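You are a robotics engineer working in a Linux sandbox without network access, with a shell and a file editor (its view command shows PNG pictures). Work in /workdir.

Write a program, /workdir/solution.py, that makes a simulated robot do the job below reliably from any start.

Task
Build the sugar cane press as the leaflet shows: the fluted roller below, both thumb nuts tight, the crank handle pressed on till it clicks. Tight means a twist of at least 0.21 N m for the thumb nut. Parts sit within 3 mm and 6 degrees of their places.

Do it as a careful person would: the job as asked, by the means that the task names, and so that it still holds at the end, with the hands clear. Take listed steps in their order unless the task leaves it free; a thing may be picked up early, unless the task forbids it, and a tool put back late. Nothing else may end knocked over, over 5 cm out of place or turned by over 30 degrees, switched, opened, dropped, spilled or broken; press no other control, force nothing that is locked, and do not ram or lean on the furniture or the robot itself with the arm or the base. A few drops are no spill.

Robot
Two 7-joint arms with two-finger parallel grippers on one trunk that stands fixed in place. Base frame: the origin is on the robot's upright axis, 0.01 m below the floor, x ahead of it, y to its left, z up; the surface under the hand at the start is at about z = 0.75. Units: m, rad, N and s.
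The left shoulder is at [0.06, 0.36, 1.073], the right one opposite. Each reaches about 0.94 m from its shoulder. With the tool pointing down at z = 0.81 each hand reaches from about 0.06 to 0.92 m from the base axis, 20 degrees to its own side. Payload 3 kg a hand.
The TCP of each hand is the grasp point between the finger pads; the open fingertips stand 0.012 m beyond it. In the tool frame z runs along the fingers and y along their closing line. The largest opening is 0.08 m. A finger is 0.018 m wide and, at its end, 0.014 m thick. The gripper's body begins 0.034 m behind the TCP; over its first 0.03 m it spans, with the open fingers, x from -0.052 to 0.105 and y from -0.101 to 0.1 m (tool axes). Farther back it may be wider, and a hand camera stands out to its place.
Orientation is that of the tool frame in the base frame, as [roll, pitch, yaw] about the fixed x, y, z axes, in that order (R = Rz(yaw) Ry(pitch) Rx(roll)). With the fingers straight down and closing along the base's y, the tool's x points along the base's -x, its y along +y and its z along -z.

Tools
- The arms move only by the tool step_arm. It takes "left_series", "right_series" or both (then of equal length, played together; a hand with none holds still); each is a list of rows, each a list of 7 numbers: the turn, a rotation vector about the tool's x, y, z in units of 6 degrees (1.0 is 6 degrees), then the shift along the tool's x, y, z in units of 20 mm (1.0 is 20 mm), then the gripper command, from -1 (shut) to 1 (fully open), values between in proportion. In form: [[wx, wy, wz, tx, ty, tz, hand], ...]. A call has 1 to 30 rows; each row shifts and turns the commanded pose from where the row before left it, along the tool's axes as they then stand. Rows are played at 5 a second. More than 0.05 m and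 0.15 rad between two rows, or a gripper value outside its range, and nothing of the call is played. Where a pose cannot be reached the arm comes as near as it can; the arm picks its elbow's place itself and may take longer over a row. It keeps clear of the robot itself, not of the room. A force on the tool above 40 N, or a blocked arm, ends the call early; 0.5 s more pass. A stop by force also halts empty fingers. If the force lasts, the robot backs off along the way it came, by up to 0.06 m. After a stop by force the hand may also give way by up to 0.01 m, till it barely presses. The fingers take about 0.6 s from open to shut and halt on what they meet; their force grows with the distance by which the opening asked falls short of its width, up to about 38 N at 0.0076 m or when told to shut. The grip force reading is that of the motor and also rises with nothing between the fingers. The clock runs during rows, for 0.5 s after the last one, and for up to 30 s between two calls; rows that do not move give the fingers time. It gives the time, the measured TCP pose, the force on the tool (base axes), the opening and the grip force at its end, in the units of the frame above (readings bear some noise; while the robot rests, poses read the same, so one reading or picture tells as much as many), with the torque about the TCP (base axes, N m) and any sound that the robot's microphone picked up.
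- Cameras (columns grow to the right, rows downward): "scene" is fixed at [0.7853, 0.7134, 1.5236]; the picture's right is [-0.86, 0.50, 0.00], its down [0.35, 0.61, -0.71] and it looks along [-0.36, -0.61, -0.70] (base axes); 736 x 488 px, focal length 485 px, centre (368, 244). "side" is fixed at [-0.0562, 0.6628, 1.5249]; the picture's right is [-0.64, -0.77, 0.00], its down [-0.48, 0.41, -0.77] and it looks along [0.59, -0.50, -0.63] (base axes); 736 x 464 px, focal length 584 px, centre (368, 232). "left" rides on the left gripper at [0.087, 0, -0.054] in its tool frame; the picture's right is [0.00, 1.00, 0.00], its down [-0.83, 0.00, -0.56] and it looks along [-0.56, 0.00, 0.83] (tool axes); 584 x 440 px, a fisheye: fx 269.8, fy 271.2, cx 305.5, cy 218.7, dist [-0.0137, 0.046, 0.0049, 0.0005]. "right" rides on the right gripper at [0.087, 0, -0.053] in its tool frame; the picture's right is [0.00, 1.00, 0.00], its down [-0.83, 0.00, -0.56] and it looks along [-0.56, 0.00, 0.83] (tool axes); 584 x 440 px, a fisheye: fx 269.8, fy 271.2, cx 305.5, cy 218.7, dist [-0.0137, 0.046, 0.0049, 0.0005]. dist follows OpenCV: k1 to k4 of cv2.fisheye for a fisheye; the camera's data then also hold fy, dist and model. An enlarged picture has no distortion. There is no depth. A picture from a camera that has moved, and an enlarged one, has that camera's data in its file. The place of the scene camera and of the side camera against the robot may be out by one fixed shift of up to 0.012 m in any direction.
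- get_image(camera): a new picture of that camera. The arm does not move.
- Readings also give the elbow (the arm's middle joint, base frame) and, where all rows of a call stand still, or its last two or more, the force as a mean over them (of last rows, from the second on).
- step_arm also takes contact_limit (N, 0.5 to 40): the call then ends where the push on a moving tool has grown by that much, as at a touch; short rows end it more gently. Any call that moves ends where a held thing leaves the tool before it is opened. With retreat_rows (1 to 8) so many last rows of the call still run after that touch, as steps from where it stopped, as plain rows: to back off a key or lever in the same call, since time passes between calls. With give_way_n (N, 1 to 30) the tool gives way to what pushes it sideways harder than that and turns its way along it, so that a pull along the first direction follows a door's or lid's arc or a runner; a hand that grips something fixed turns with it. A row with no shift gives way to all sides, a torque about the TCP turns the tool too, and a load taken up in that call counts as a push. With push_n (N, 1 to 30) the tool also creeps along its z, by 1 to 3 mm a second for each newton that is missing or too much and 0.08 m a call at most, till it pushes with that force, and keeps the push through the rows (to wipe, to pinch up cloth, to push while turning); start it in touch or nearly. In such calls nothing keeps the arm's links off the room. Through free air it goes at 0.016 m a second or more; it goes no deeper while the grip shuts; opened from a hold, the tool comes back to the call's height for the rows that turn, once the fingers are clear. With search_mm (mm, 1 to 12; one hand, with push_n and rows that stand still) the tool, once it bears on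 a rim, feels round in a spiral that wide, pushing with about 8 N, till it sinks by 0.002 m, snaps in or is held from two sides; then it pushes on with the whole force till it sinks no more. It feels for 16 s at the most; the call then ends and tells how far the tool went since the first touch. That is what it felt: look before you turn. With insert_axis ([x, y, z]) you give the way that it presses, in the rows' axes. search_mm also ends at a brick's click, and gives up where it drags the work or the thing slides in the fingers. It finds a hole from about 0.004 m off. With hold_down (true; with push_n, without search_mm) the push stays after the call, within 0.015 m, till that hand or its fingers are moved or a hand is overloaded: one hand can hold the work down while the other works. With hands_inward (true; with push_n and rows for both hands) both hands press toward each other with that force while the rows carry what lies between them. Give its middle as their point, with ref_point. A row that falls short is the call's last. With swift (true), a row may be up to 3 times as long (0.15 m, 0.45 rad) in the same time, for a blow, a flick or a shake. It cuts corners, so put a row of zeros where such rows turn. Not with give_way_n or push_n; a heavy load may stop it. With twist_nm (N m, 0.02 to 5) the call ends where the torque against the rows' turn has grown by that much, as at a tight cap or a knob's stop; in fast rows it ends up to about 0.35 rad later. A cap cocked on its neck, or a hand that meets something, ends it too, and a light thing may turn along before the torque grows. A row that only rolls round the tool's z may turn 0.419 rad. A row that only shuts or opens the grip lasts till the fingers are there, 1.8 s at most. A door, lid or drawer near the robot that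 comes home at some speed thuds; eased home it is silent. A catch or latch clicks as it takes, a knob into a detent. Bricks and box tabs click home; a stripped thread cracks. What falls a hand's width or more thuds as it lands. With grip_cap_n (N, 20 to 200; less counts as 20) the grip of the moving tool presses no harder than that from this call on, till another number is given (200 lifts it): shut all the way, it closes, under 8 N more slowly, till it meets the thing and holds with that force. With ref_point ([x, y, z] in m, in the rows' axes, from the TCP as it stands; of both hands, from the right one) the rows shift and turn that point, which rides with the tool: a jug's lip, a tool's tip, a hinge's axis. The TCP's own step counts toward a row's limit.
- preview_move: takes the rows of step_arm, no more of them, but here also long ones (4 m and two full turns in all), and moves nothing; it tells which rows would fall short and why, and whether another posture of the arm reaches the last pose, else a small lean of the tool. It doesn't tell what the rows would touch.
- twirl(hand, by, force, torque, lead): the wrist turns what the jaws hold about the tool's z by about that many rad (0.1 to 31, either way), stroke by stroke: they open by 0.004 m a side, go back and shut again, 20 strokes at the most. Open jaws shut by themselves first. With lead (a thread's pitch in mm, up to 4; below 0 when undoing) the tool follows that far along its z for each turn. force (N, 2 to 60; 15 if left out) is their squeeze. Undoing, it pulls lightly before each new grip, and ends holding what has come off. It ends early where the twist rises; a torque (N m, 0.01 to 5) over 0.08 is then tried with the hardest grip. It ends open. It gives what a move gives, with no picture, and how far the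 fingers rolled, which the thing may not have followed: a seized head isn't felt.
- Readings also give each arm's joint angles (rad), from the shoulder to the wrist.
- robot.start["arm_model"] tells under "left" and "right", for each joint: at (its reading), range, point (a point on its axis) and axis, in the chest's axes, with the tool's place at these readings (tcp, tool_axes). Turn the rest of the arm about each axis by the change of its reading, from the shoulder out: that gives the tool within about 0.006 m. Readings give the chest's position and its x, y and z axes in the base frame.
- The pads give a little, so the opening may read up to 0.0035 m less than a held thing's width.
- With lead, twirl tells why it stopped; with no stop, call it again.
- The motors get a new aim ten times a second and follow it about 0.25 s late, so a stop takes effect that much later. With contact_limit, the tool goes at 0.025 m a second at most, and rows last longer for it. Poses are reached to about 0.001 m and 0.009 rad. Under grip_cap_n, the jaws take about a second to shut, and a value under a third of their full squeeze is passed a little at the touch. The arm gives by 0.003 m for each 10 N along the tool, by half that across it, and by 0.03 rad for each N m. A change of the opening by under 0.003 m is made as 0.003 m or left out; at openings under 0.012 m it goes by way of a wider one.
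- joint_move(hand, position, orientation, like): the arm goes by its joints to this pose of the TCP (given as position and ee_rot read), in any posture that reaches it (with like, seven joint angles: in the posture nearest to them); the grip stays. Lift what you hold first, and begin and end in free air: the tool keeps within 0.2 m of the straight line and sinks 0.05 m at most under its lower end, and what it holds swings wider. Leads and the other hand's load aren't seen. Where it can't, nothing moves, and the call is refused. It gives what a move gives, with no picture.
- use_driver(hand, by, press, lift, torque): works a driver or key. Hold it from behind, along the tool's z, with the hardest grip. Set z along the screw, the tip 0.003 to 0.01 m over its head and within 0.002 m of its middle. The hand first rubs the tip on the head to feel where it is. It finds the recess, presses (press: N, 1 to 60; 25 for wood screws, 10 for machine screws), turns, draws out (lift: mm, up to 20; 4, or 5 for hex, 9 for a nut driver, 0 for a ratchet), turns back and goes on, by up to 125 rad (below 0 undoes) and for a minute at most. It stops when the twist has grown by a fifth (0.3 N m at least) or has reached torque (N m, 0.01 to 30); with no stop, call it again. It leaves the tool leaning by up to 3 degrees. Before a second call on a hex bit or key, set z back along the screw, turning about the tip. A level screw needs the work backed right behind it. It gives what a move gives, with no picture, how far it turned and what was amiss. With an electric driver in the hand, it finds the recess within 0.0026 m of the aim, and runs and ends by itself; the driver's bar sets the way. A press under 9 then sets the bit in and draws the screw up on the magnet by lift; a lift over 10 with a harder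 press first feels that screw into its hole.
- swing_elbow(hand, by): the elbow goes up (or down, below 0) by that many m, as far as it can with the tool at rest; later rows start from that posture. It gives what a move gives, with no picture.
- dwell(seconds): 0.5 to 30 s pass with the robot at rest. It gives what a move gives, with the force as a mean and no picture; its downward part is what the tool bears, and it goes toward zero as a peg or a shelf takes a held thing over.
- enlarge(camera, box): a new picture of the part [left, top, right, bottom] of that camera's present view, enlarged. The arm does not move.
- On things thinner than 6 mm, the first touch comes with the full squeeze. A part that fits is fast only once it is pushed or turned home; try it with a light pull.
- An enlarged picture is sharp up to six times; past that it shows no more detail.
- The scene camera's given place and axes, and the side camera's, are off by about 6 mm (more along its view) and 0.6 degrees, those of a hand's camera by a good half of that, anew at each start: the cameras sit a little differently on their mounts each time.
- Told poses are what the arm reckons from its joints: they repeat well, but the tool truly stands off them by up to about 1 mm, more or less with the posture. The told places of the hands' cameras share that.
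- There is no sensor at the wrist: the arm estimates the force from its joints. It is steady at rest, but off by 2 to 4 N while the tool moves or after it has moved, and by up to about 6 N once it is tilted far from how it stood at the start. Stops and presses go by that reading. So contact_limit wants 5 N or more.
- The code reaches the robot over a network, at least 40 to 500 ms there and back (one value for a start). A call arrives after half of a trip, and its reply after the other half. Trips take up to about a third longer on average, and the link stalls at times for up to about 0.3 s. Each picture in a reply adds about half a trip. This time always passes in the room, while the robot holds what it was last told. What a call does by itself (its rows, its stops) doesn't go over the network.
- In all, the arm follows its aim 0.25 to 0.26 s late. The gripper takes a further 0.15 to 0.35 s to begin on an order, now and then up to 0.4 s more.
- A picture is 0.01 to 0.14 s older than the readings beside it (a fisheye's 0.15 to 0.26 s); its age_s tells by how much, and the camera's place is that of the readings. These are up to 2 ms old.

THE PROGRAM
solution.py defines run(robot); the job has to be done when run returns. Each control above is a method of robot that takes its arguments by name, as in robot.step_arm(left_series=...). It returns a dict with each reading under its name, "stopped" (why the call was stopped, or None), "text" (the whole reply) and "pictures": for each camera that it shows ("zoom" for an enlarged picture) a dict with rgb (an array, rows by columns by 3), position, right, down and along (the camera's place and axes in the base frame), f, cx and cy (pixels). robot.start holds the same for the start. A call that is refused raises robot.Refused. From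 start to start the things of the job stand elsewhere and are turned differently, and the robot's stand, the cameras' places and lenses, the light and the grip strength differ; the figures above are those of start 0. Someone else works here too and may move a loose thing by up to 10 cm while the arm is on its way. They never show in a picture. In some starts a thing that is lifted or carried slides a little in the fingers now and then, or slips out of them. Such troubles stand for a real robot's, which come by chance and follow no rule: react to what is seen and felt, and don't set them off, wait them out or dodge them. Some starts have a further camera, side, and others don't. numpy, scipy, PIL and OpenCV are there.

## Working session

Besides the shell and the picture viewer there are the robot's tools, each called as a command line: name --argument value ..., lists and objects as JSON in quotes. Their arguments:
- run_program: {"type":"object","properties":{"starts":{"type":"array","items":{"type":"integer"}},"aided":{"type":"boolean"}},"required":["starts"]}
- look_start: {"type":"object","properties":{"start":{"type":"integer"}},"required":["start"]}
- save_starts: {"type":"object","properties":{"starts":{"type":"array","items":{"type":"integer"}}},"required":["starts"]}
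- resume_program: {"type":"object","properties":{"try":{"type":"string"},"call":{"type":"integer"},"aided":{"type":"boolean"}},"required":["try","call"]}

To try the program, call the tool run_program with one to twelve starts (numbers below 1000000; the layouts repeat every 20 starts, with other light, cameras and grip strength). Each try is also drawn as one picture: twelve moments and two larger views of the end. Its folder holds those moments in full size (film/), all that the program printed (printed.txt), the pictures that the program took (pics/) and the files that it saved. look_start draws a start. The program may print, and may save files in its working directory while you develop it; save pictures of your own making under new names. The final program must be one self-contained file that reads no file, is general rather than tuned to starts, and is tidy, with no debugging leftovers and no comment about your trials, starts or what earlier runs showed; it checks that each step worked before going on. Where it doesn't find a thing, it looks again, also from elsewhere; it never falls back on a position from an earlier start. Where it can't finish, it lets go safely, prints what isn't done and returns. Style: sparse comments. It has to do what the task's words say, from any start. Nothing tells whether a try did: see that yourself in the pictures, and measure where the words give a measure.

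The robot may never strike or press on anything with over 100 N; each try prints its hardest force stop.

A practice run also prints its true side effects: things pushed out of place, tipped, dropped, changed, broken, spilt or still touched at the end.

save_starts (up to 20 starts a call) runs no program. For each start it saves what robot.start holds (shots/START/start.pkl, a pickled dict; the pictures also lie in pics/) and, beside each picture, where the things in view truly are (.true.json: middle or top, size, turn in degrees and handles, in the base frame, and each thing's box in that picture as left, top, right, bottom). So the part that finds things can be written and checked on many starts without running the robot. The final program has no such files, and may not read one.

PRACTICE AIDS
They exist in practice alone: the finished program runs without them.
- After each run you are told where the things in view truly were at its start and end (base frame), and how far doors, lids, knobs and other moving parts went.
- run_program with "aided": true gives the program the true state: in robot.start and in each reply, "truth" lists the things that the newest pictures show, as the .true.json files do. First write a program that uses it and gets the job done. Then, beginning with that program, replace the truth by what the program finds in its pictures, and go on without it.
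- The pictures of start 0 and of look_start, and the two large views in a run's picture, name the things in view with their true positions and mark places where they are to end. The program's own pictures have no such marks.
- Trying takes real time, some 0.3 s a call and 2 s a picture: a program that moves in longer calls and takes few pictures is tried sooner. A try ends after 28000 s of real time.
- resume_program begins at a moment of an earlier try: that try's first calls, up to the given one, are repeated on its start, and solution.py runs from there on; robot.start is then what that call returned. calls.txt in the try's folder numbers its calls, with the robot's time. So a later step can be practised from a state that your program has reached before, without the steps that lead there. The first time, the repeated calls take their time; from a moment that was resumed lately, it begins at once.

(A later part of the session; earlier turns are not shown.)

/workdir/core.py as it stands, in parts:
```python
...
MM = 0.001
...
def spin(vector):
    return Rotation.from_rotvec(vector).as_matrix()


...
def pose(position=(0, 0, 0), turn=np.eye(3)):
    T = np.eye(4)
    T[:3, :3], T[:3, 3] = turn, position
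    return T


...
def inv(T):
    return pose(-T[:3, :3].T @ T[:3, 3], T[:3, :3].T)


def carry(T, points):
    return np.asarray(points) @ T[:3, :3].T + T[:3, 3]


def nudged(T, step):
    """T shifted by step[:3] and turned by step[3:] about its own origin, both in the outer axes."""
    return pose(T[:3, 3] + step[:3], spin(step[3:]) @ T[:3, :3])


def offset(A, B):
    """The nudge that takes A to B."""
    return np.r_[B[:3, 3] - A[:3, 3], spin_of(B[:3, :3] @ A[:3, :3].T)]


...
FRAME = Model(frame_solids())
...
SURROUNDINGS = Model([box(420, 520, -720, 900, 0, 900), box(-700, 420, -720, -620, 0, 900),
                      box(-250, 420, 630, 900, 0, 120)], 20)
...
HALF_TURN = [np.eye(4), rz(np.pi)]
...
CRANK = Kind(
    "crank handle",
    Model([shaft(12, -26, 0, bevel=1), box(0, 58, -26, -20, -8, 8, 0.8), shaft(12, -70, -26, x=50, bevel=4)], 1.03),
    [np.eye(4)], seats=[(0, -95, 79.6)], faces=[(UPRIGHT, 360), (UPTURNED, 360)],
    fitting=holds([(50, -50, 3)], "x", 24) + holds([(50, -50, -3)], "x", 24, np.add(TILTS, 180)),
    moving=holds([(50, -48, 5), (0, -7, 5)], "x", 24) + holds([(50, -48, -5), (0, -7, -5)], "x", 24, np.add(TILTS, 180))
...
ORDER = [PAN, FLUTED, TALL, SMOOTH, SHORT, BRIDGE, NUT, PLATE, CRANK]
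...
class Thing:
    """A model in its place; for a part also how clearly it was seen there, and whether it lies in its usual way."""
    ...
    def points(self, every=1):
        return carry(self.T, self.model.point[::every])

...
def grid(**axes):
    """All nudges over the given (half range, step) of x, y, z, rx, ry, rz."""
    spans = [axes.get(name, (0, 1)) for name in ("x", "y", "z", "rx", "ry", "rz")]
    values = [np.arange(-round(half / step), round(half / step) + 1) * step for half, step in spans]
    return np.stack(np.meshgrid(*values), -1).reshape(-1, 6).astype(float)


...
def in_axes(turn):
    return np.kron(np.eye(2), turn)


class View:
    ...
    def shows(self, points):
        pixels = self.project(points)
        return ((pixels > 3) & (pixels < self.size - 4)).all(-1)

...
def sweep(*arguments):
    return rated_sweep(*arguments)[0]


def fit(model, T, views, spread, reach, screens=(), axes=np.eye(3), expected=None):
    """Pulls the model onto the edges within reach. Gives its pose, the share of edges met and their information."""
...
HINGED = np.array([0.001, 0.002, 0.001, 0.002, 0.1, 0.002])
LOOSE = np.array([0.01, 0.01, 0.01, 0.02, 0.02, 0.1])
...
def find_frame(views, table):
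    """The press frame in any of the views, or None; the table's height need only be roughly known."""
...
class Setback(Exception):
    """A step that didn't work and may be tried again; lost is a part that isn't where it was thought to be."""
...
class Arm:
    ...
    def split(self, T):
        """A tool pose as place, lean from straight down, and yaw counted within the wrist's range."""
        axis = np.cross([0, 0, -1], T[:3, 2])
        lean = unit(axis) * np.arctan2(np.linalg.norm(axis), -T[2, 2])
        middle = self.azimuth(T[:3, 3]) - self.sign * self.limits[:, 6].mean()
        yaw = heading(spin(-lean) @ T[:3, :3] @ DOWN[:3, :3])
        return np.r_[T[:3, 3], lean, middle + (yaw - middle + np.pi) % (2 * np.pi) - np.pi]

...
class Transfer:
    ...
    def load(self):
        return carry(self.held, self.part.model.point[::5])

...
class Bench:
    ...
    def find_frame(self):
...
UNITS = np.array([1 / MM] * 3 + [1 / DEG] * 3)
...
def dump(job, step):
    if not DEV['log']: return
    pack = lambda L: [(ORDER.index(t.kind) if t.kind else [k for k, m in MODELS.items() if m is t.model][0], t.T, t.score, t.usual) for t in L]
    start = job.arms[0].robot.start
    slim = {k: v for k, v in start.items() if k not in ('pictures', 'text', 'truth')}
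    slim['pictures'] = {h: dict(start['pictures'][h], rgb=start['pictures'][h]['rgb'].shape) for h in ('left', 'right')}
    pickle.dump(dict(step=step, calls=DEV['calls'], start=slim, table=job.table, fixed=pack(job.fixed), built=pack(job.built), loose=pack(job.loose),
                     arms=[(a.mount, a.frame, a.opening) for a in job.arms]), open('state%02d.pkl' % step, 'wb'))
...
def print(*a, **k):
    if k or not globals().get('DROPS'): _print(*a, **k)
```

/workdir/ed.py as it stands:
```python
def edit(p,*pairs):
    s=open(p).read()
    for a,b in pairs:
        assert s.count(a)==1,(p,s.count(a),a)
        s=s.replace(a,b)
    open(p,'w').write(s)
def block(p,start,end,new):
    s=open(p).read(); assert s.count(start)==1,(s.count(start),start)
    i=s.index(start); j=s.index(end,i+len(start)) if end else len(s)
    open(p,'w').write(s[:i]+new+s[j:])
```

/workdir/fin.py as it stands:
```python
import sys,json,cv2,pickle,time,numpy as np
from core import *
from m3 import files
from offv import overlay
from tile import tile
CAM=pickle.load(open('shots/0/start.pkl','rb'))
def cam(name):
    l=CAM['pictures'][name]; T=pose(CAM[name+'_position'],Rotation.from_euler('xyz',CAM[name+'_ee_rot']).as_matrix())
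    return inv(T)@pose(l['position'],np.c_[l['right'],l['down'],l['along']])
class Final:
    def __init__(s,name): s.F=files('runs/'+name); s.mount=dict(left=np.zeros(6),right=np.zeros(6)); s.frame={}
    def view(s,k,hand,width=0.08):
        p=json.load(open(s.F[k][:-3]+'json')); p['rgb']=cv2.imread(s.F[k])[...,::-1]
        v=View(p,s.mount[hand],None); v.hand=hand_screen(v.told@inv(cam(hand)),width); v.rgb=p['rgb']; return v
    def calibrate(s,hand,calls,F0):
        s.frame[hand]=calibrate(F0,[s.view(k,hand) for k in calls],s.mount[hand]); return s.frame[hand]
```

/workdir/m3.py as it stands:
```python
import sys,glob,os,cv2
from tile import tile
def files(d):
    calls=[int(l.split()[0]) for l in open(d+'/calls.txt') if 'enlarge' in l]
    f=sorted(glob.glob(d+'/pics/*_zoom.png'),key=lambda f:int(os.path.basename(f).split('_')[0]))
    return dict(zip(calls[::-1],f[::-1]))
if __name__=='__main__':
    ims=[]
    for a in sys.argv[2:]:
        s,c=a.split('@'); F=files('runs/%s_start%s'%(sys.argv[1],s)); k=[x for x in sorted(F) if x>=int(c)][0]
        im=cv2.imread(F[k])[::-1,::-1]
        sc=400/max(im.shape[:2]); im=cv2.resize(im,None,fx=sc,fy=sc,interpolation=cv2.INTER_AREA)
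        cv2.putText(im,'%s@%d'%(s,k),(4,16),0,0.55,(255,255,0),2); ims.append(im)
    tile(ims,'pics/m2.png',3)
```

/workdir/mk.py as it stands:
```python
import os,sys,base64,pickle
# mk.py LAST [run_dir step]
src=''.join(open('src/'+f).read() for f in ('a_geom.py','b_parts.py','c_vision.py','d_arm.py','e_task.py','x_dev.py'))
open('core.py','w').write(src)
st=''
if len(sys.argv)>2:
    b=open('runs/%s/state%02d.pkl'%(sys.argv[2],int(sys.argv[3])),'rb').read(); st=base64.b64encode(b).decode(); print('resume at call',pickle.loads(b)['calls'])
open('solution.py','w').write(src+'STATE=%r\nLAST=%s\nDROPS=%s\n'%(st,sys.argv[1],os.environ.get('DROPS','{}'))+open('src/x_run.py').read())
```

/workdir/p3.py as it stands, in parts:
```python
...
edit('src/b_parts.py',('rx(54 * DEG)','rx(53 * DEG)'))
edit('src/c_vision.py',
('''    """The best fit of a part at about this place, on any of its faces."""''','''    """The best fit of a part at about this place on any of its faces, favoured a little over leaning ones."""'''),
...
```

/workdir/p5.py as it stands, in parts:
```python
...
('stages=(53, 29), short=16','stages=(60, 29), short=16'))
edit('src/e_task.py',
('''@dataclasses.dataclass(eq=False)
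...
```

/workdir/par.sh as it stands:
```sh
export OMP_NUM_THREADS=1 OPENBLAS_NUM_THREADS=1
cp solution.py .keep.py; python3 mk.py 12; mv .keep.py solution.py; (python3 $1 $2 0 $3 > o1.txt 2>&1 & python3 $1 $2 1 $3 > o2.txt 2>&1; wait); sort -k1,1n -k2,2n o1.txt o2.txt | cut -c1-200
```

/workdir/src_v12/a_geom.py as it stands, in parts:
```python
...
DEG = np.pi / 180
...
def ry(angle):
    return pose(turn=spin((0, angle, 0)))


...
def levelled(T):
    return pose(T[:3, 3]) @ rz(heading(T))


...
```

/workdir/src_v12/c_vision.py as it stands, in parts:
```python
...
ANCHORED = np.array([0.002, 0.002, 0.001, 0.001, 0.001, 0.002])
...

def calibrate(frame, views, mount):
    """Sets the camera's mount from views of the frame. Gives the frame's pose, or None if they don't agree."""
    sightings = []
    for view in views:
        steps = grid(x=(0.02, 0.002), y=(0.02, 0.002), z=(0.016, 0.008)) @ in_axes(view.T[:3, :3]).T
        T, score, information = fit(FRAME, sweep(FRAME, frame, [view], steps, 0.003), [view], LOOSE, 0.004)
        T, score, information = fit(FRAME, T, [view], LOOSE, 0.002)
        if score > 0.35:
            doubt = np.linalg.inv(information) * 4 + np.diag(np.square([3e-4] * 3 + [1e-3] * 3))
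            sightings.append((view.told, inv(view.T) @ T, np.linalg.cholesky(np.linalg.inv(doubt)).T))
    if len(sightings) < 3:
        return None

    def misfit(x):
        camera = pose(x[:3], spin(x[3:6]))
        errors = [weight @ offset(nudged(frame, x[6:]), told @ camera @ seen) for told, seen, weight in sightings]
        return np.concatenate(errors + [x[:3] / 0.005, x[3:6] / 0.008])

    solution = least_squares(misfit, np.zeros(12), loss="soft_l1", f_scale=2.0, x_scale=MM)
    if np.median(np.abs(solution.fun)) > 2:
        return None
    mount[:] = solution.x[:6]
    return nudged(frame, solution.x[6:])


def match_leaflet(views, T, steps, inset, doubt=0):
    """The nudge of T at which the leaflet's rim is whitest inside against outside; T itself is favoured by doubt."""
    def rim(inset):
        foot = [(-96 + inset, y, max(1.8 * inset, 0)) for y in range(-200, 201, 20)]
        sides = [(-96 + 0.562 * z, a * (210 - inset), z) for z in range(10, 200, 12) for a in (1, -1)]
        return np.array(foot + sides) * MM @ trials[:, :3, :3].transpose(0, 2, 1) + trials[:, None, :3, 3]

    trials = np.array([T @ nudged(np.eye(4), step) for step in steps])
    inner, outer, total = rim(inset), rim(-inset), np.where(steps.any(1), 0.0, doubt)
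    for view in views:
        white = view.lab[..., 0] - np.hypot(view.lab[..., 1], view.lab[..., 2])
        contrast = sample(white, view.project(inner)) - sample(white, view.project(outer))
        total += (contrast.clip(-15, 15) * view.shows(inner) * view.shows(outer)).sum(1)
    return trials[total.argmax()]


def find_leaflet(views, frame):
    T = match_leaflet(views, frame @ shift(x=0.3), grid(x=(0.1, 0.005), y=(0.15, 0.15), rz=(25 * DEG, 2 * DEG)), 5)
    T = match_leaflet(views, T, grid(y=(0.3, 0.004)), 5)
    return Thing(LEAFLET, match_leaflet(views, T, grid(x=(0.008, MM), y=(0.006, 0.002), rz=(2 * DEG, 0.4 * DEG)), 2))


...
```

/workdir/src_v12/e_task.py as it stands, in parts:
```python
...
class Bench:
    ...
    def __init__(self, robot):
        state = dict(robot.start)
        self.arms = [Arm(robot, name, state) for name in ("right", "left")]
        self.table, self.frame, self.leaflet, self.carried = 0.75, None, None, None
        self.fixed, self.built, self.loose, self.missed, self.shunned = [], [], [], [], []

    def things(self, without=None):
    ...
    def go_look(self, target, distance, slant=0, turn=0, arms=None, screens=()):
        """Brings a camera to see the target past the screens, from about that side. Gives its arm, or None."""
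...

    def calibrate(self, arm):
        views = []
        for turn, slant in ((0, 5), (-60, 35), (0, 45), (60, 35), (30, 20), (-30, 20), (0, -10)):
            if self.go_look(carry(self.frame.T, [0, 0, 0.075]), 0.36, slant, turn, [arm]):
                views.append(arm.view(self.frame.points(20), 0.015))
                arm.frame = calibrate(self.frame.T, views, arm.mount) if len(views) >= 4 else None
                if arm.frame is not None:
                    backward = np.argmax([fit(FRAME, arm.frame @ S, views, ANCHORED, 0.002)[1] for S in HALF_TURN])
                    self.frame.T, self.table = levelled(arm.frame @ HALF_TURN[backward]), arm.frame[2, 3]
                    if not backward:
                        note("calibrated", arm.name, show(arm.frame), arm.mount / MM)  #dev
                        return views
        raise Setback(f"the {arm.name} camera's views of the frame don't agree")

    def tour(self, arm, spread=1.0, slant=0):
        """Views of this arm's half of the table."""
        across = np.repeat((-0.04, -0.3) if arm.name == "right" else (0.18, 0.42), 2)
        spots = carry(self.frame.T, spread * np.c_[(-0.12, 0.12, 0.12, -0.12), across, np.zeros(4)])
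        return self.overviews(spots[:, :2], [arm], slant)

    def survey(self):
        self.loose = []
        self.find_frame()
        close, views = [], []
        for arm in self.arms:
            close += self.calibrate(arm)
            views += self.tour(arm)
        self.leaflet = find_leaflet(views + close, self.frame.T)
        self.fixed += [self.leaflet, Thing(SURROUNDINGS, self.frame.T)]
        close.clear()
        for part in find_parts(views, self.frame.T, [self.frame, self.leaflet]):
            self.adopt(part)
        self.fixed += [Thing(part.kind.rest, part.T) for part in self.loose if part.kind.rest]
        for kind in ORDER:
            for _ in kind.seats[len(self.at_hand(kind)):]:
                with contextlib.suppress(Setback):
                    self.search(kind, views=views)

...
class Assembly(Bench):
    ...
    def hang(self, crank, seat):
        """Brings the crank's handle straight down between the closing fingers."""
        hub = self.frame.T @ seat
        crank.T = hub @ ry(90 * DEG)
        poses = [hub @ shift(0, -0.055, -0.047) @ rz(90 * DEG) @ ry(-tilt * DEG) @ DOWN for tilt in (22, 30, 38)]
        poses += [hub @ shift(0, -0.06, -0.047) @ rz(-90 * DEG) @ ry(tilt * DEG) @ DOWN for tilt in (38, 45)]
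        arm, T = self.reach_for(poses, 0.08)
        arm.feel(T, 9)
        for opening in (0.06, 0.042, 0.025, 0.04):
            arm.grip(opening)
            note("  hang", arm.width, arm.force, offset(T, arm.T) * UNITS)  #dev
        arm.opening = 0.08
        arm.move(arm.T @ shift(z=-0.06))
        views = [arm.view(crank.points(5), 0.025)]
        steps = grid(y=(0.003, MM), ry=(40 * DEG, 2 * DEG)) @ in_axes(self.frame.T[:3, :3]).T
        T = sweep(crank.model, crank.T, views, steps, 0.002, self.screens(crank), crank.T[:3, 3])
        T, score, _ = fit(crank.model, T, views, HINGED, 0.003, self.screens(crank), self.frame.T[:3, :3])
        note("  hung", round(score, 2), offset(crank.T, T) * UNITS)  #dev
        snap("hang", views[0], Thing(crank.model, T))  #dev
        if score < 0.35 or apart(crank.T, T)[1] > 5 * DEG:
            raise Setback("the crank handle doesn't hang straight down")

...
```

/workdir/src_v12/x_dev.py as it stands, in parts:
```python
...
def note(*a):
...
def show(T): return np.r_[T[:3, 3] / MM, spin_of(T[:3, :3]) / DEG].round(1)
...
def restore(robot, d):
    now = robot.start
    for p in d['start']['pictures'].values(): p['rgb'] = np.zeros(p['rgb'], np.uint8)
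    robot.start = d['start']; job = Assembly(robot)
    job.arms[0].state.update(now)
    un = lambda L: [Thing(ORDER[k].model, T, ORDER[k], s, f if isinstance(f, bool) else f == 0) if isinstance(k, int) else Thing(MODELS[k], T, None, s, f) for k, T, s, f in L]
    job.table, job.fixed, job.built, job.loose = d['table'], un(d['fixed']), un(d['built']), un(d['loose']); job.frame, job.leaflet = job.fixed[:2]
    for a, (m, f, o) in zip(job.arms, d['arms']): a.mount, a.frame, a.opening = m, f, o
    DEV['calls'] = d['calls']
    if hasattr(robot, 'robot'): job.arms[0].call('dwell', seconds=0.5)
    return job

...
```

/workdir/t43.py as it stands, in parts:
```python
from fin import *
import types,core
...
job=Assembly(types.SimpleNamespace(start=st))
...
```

```bash
cd /workdir && head -c 500 shots/335/pics/000_right.true.json; echo; cat > t49.py <<'EOF'
from fin import *
import glob
out={}
def sight(F,view):
    steps = grid(x=(0.02, 0.002), y=(0.02, 0.002), z=(0.016, 0.008)) @ in_axes(view.T[:3, :3]).T
    T, score, information = fit(FRAME, sweep(FRAME, F, [view], steps, 0.003), [view], LOOSE, 0.004)
    T, score, information = fit(FRAME, T, [view], LOOSE, 0.002)
    return dict(told=view.told,seen=inv(view.T)@T,score=score,info=information,share=view.shows(carry(F,FRAME.point[::9])).mean())
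for d in [d for d in sorted(glob.glob('runs/0[45][148]_start3*')) if '054_' not in d][int(sys.argv[2])::2]:
    R=Final(d[5:]); ks=sorted(R.F)
    calls=[l.split() for l in open(d+'/calls.txt')]
    jm=[int(c[0]) for c in calls if c[3]=='joint_move' and int(c[0])>10][0]
    F=find_frame([R.view(ks[0],'right')],0.75).T
    S={}
    for hand,cs in (('right',[k for k in ks if k<jm][1:]+ks[:1]),('left',[k for k in ks if k>jm][:8])):
        S[hand]=[sight(F,R.view(k,hand)) for k in cs]
    tr=[t for f in glob.glob('shots/%s/pics/*.true.json'%d[-3:]) for t in (lambda j:j if isinstance(j,list) else sum([v for v in j.values() if isinstance(v,list)],[]))(json.load(open(f)))]
    z=np.median([t['foot_top_z'][0] for t in tr if t['name'] in('short block','tall block','juice pan','top bridge','thumb nut','roller rest','plate rest')])
    out[int(d[-3:])]=dict(F=F,S=S,z=z); print(d[-3:],0,z,[round(s['share'],1) for h in S for s in S[h][4:] if s['share']>.3],flush=True)
pickle.dump(out,open('sight%s.pkl'%sys.argv[2],'wb'))
EOF
bash par.sh t49.py x | sed 's/np.float64//g' | tail -8
```

```text
{"time_s": 0.0, "things": [{"name": "juice pan", "centre": [0.706, 0.112, 0.749], "size": [0.082, 0.13, 0.028], "yaw": -51.0, "tilt": 0, "foot_top_z": [0.735, 0.763], "box": [446, 163, 498, 232]}, {"name": "fluted roller", "centre": [0.395, -0.41, 0.767], "size": [0.047, 0.047, 0.187], "yaw": 176.0, "tilt": 90, "foot_top_z": [0.743, 0.791], "box": [126, -8, 251, 49]}, {"name": "smooth roller", "centre": [0.478, -0.389, 0.767], "size": [0.047, 0.047, 0.152], "yaw": 179.0, "tilt": 90, "foot_top_z"
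332 0 0.737 [(1.0), (1.0), (1.0), (0.6), (0.6)]
333 0 0.733 [(0.9), (1.0), (1.0), (0.7), (0.6)]
334 0 0.749 [(0.9), (1.0), (1.0), (0.5), (0.6)]
335 0 0.735 [(0.9), (1.0), (0.9), (0.5), (0.5)]
336 0 0.736 [(1.0), (1.0), (1.0), (0.6), (0.5)]
337 0 0.735 [(0.9), (1.0), (1.0), (0.6), (0.5)]
338 0 0.75 [(1.0), (1.0), (1.0), (0.5), (0.5)]
339 0 0.738 [(0.9), (1.0), (1.0), (0.5), (0.6)]
```

```bash
cd /workdir && cat > t50.py <<'EOF'
from core import *
D={**pickle.load(open('sight0.pkl','rb')),**pickle.load(open('sight1.pkl','rb'))}
def solve(frame,sets,sig=3e-4,own=5e-4,rot=1e-3,loss='soft_l1',level=None):
    W=[[(s['told'],s['seen'],np.linalg.cholesky(np.linalg.inv(np.linalg.inv(s['info'])*4+np.diag(np.square([sig]*3+[rot]*3)))).T) for s in S] for S in sets]
    def misfit(x):
        e=[]
        for o,S in zip(x[6:].reshape(-1,12),W):
            cam=pose(o[:3],spin(o[3:6])); Fr=nudged(frame,x[:6]+o[6:])
            e+=[w@offset(Fr,t@cam@s) for t,s,w in S]+[o/np.repeat([0.005,0.008,own,own*2],3)]
        if level: e.append(nudged(frame,x[:6])[:2,2]/level)
        return np.concatenate(e)
    x=least_squares(misfit,np.zeros(6+12*len(sets)),loss=loss,f_scale=2.,x_scale=MM).x
    return [(nudged(frame,x[:6]+o[6:]),o[:6]) for o in x[6:].reshape(-1,12)]
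def use(S,extra): return S[:4]+[s for s in S[4:] if extra and s['share']>extra and s['score']>.5]
def report(name,joint,extra,**k):
    E=[];M=[]
    for n,d in sorted(D.items()):
        sets=[use(d['S'][h],extra) for h in ('right','left')]
        r=solve(d['F'],sets,**k) if joint else [solve(d['F'],[S],**k)[0] for S in sets]
        E.append([(T[2,3]-d['z'])/MM for T,_ in r]+[np.linalg.norm((r[0][0]-r[1][0])[:2,3])/MM]); M+=[m*UNITS for _,m in r]
    E=np.array(E); print('%-22s'%name,'mean',E.mean(0),'sd',E.std(0),'max',np.abs(E-E.mean(0)*[1,1,0]).max(0),'335',E[25],flush=True)
    return np.array(M)
M=report('now',0,0); print(M.mean(0),M.std(0),np.sort(np.linalg.norm(M[:,:3],axis=1))[::6])
report('level',0,0,level=2e-4)
report('extra',0,.4)
report('joint',1,0)
report('joint extra',1,.4)
report('joint extra sig5',1,.4,sig=5e-4)
report('joint extra own3',1,.4,own=3e-4)
report('joint extra own3 lvl',1,.4,own=3e-4,level=2e-4)
EOF
OMP_NUM_THREADS=1 python3 t50.py
```

```text
now                    mean [0.09 0.25 0.81] sd [0.6  1.1  0.55] max [1.22 3.14 2.2 ] 335 [-0.46  3.39  1.85]
[ 0.26  0.11 -0.24  0.04  0.01 -0.05] [2.37 2.01 3.96 0.18 0.17 0.2 ] [1.09 2.14 2.94 3.34 3.55 4.11 4.74 5.45 5.94 7.79]
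level                  mean [0.09 0.25 0.78] sd [0.6  1.1  0.53] max [1.22 3.13 2.12] 335 [-0.44  3.38  1.85]
extra                  mean [-0.03  0.1   0.79] sd [0.55 0.68 0.53] max [1.05 2.58 2.14] 335 [-0.32  2.69  1.78]
joint                  mean [0.17 0.2  0.62] sd [0.56 0.65 0.42] max [1.15 1.43 1.71] 335 [0.95 1.58 1.27]
joint extra            mean [0.01 0.05 0.61] sd [0.5  0.51 0.4 ] max [0.88 1.32 1.68] 335 [0.4  1.37 1.2 ]
joint extra sig5       mean [0.03 0.05 0.46] sd [0.5 0.5 0.3] max [0.92 1.18 1.28] 335 [0.69 1.22 0.81]
joint extra own3       mean [0.03 0.04 0.45] sd [0.5  0.49 0.3 ] max [0.9  1.   1.25] 335 [0.65 1.05 0.83]
joint extra own3 lvl   mean [0.02 0.03 0.45] sd [0.51 0.5  0.3 ] max [0.92 1.07 1.26] 335 [0.7  1.1  0.84]
```

```bash
cd /workdir && cat > e1.py <<'EOF'
from ed import *
block('src/c_vision.py', "def calibrate(frame, views, mount):", "def match_leaflet(", '''def frame_sightings(frame, views):
    """For each view that shows the frame: the camera's told pose, the frame's pose in its axes, and the weights."""
    for view in views:
        if view.shows(carry(frame, FRAME.point[::9])).mean() > 0.45:
            steps = grid(x=(0.02, 0.002), y=(0.02, 0.002), z=(0.016, 0.008)) @ in_axes(view.T[:3, :3]).T
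            T = fit(FRAME, sweep(FRAME, frame, [view], steps, 0.003), [view], LOOSE, 0.004)[0]
            T, score, information = fit(FRAME, T, [view], LOOSE, 0.002)
            if score > 0.35:
                doubt = np.linalg.inv(information) * 4 + np.diag(np.square([4e-4] * 3 + [1e-3] * 3))
                yield view.told, inv(view.T) @ T, np.linalg.cholesky(np.linalg.inv(doubt)).T


def calibrate(frame, *cameras):
    """Sets each camera's mount from its list of views. Gives the frame's pose for each; none if they don't agree."""
    sightings = [list(frame_sightings(frame, views)) for views in cameras]
    if min(map(len, sightings)) < 3:
        return []

    def misfit(x):
        errors = []
        for own, sights in zip(x[6:].reshape(-1, 12), sightings):
            mount, T = pose(own[:3], spin(own[3:6])), nudged(frame, x[:6] + own[6:])
            errors += [weights @ offset(T, told @ mount @ seen) for told, seen, weights in sights]
            errors.append(own / np.repeat([0.005, 0.008, 0.0004, 0.0008], 3))
        return np.concatenate(errors)

    solution = least_squares(misfit, np.zeros(6 + 12 * len(cameras)), loss="soft_l1", f_scale=2.0, x_scale=MM)
    if np.median(np.abs(solution.fun)) > 1.5:
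        return []
    owns = solution.x[6:].reshape(-1, 12)
    for views, own in zip(cameras, owns):
        views[0].mount[:] = own[:6]
    return [nudged(frame, solution.x[:6] + own[6:]) for own in owns]


''')
block('src/e_task.py', "    def calibrate(self, arm):", "    def tour(", '''    def calibrate(self, arm):
        views = []
        for turn, slant in ((0, 5), (-60, 35), (0, 45), (60, 35), (30, 20), (-30, 20), (0, -10)):
            if self.go_look(carry(self.frame.T, [0, 0, 0.075]), 0.36, slant, turn, [arm]):
                views.append(arm.view(self.frame.points(20), 0.015))
                for frame in calibrate(self.frame.T, views) if len(views) >= 4 else ():
                    backward = np.argmax([fit(FRAME, frame @ S, views, ANCHORED, 0.002)[1] for S in HALF_TURN])
                    arm.frame, self.frame.T = frame, levelled(frame @ HALF_TURN[backward])
                    if not backward:
                        note("calibrated", arm.name, show(arm.frame), arm.mount / MM)  #dev
                        return views
        raise Setback(f"the {arm.name} camera's views of the frame don't agree")

''')
edit('src/e_task.py', ("""        close, views = [], []
        for arm in self.arms:
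            close += self.calibrate(arm)
            views += self.tour(arm)
        self.leaflet = find_leaflet(views + close, self.frame.T)
        self.fixed += [self.leaflet, Thing(SURROUNDINGS, self.frame.T)]
        close.clear()
""", """        views = self.look_around()
"""),
("""    def survey(self):
""", """    def look_around(self):
        \"\"\"Brings both cameras to agree on the frame, and finds the leaflet. Gives views of the whole table.\"\"\"
        close, wide = zip(*[(self.calibrate(arm), self.tour(arm)) for arm in self.arms])
        for arm, frame in zip(self.arms, calibrate(self.frame.T, close[0] + wide[0], close[1] + wide[1])):
            arm.frame = frame
            note("jointly", arm.name, show(arm.frame), arm.mount / MM)  #dev
        right, left = (arm.frame for arm in self.arms)
        self.frame.T = levelled(nudged(right, offset(right, left) / 2))
        self.leaflet = find_leaflet(sum(wide + close, []), self.frame.T)
        self.fixed += [self.leaflet, Thing(SURROUNDINGS, self.frame.T)]
        return sum(wide, [])

    def survey(self):
"""),
("""        self.table, self.frame, self.leaflet, self.carried = 0.75, None, None, None
        self.fixed, self.built, self.loose, self.missed, self.shunned = [], [], [], [], []
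""", """        self.frame, self.leaflet, self.carried = None, None, None
        self.fixed, self.built, self.loose, self.missed, self.shunned = [], [], [], [], []

    @property
    def table(self):
        return self.frame.T[2, 3] if self.frame else 0.75
"""),
("""        views = [arm.view(crank.points(5), 0.025)]
        steps = grid(y=(0.003, MM), ry""", """        crank.T = arm.frame @ seat @ ry(90 * DEG)
        views = [arm.view(crank.points(5), 0.025)]
        steps = grid(y=(0.003, MM), ry"""))
edit('src/x_dev.py', ("job.table, job.fixed, job.built, job.loose = d['table'], un(", "job.fixed, job.built, job.loose = un("))
edit('fin.py', ("s.frame[hand]=calibrate(F0,[s.view(k,hand) for k in calls],s.mount[hand]);", "s.frame[hand]=calibrate(F0,[s.view(k,hand) for k in calls])[0];"))
EOF
PYTHONPATH=. python3 e1.py; grep -n "\.table *=\|\.table," lay.py offv.py dg.py t43.py src/*.py | cut -c1-170; grep -n "def levelled" -A3 src/a_geom.py; awk '{d=$2-p; p=$2; printf "%s:%s%.1f ", $1, substr($4,1,2), d}' runs/058_start334/calls.txt | fold -w 4000 | cut -c400-4000
```

```text
lay.py:29:    job=Assembly(types.SimpleNamespace(start=st)); job.frame=Thing(FRAME,F); job.table=F[2,3]
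t43.py:7:F=levelled(a.frame); job.frame=Thing(FRAME,F); job.table=F[2,3]
src/c_vision.py:194:        self.table, self.sheets, self.layers = table, [], {}
src/x_dev.py:48:    pickle.dump(dict(step=step, calls=DEV['calls'], start=slim, table=job.table, fixed=pack(job.fixed), built=pack(job.built), loose=pack(job.loose),
77:def levelled(T):
78-    return pose(T[:3, 3]) @ rz(heading(T))
79-
80-
st2.6 47:en0.1 48:pr0.4 49:st2.9 50:en0.1 51:pr0.5 52:st2.5 53:en0.1 54:jo23.8 55:pr0.3 56:st6.4 57:en0.1 58:st2.9 59:en0.3 60:st2.2 61:st1.5 62:st2.8 63:st1.7 64:pr0.2 65:pr0.9 66:st6.7 67:st1.7 68:en0.1 69:en0.3 70:st2.9 71:st6.7 72:st1.7 73:st2.0 74:en0.2 75:en0.2 76:st3.9 77:st1.6 78:st2.5 79:st1.7 80:st2.1 81:en0.1 82:pr2.6 83:st3.8 84:en0.2 85:st2.8 86:en0.2 87:st1.9 88:st1.5 89:st2.9 90:st2.0 91:pr0.8 92:st6.5 93:en0.2 94:en0.2 95:st5.3 96:st4.7 97:en0.1 98:en0.3 99:st3.2 100:st1.5 101:st1.5 102:st2.1 103:st1.7 104:st1.6 105:st1.7 106:en0.1 107:st6.7 108:jo1.8 109:pr0.4 110:st5.7 111:en0.2 112:st2.7 113:en0.1 114:st2.4 115:st1.5 116:st2.9 117:st1.7 118:pr0.7 119:st6.6 120:st1.1 121:en0.2 122:en0.2 123:st3.5 124:en0.2 125:en0.2 126:st2.1 127:st1.4 128:st4.7 129:st1.7 130:st1.6 131:st1.5 132:en0.2 133:st4.5 134:jo3.1 135:pr0.3 136:st5.1 137:en0.2 138:st2.6 139:en0.2 140:st1.9 141:st1.5 142:st2.7 143:st1.9 144:pr0.8 145:st5.2 146:en0.2 147:en0.3 148:st4.1 149:en0.2 150:en0.2 151:st8.0 152:st1.6 153:st1.7 154:st2.1 155:en0.2 156:pr3.3 157:st5.2 158:en0.2 159:st2.8 160:en0.2 161:st2.0 162:st1.5 163:st2.6 164:st1.7 165:pr0.9 166:st6.1 167:en0.1 168:en0.3 169:st3.0 170:st2.1 171:en0.1 172:en0.3 173:st3.8 174:st2.3 175:st1.7 176:st1.4 177:en0.2 178:st6.0 179:jo2.7 180:pr0.3 181:st6.4 182:en0.2 183:st2.8 184:en0.2 185:st2.0 186:st1.5 187:st2.9 188:st1.6 189:pr0.7 190:st6.7 191:st0.8 192:en0.2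 193:en0.2 194:st5.0 195:en0.1 196:en0.3 197:st3.8 198:st1.5 199:st1.7 200:st1.4 201:st1.7 202:st1.6 203:en0.2 204:pr2.6 205:st4.4 206:en0.1 207:st2.7 208:en0.1 209:st2.1 210:st1.5 211:st2.9 212:st1.7 213:pr0.8 214:st6.6 215:st5.1 216:en0.2 217:en0.4 218:st4.0 219:st2.2 220:en0.2 221:en0.2 222:st4.7 223:st1.7 224:st1.6 225:st1.7 226:st1.6 227:en0.1 228:st3.3 229:jo3.8 230:pr0.3 231:st6.7 232:en0.1 233:st2.9 234:en0.2 235:st2.1 236:st1.5 237:st2.8 238:st1.7 239:pr0.8 240:st6.7 241:st0.9 242:en0.1 243:en0.2 244:st4.3 245:st1.2 246:en0.2 247:en0.2 248:st5.4 249:st1.9 250:st1.7 251:st1.6 252:en0.2 253:pr4.0 254:st5.3 255:en0.2 256:st2.8 257:en0.1 258:st2.1 259:st1.4 260:st2.9 261:st2.2 262:pr0.8 263:st6.8 264:st1.8 265:en0.2 266:en0.2 267:st4.1 268:st1.3 269:en0.1 270:en0.3 271:st2.8 272:st1.5 273:st1.7 274:st1.5 275:st1.6 276:st1.6 277:en0.2 278:pr0.5 279:st4.5 280:st1.5 281:en0.3 282:st1.6 283:st2.1 284:tw62.0 285:st3.9 286:tw63.0 287:st3.8 288:tw49.1 289:st1.9 290:tw13.5 291:st1.6 292:st1.6 293:en0.2 294:pr1.7 295:st6.8 296:st2.3 297:en0.1 298:st2.9 299:en0.2 300:st2.1 301:st1.5 302:st2.7 303:st1.6 304:pr0.9 305:st6.6 306:st1.7 307:en0.1 308:en0.2 309:st3.9 310:st1.3 311:en0.2 312:en0.2 313:st3.0 314:st1.9 315:st1.8 316:st1.6 317:st1.6 318:en0.2 319:pr0.5 320:st5.1 321:st1.6 322:en0.2 323:st1.7 324:st2.1 325:tw62.2 326:st3.9 327:tw62.9 328:st3.9 329:tw49.8 330:st1.9 331:tw38.1 332:st2.4 333:tw12.8 334:st1.6 335:st1.6 336:en0.2 337:st5.2 338:jo2.1 339:pr0.4 340:st5.1 341:en0.2 342:st2.8 343:en0.2 344:st2.1 345:st1.5 346:st2.9 347:st1.7 348:pr0.7 349:st6.6 350:st3.6 351:en0.1 352:en0.3 353:st3.7 354:st1.5 355:en0.1 356:en0.3 357:st3.4 358:st1.5 359:st1.5 360:st1.5 361:st2.1 362:st1.7 363:st1.6 364:st1.6 365:en0.2 366:st6.2 367:jo3.3 368:pr0.3 369:st4.2 370:en0.1 371:st2.9 372:en0.2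 373:st1.9 374:st1.5 375:st2.7 376:st1.7 377:pr0.9 378:st5.9 379:en0.1 380:en0.3 381:st5.3 382:en0.1 383:en0.3 384:st6.3 385:st1.5 386:st1.9 387:st3.1 388:st3.1 389:st1.2 390:st1.3 391:st1.2 392:st1.7 393:st1.7 394:pr0.3 395:st6.8 396:st2.1 397:st3.3 398:st1.7 399:st1.6 400:st1.7 401:st1.7 402:st1.7 403:en0.1 404:st2.8 405:jo2.7 
```

```bash
cd /workdir && sed -i 's/; job.table=F\[2,3\]//' lay.py t43.py && python3 mk.py 12 && OMP_NUM_THREADS=1 timeout 500 python3 lay.py 14 15 2>&1 | tail -4 | cut -c1-250; cat > t51.py <<'EOF'
from fin import *
R=Final('058_start335')
F=find_frame([R.view(5,'right')],0.75).T
A=[R.view(k,'right') for k in (8,11,14,17,20,23,26,29)]; B=[R.view(k,'left') for k in (33,36,39,42,45,48,51,54)]
F=levelled(calibrate(F,A[:4])[0]); print(show(F)); F=levelled(calibrate(F,B[:4])[0]); print(show(F))
t=time.time(); G=calibrate(F,A,B); print([show(g) for g in G],time.time()-t)
F=levelled(nudged(G[0],offset(*G)/2))
crank=Thing(CRANK.model,G[0]@CRANK.seats[0]@ry(90*DEG),CRANK); screens=[Thing(FRAME,F)]+[Thing(k.model,F@s,k) for k in ORDER[:-1] for s in k.seats]
for k in (705,717,789):
    views=[R.view(k,'right')]
    steps = grid(y=(0.003, MM), ry=(40 * DEG, 2 * DEG)) @ in_axes(F[:3, :3]).T
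    T = sweep(crank.model, crank.T, views, steps, 0.002, screens, crank.T[:3, 3])
    T, score, _ = fit(crank.model, T, views, HINGED, 0.003, screens, F[:3, :3]); print(score,offset(crank.T,T)*UNITS)
EOF
python3 t51.py
```

```text
14 ju:R0.6 fl:R0.2 ta:L0.3 ta:R0.3 sm:R0.0 sh:L0.4 sh:L0.9 to:R0.3 th:R0.7 th:R0.8 fe:L0.7 cr:R0.7
15 ju:L0.4 fl:L0.6 ta:L0.3 ta:R0.3 sm:R0.5 sh:L0.4 sh:L0.6 to:R0.4 th:R0.7 th:R0.8 fe:R0.7 cr:L1.2
[ 461.4 -173.1  734.7    0.     0.    -3.3]
[ 463.1 -173.   738.3    0.     0.    -3.3]
[array([ 461.4, -172.6,  736.2,   -0. ,   -0. ,   -3.2]), array([ 462.5, -172.9,  736.5,   -0. ,   -0.1,   -3.2])] 5.686840534210205
0.9192979802191141 [-0.62  0.52  0.03 -0.2  -2.74  0.01]
0.7616519181984693 [-0.89 -0.04 -0.69 -0.03 -2.61  0.  ]
0.7669922077655248 [-0.76 -0.19 -0.86 -0.04 -2.64  0.01]
```

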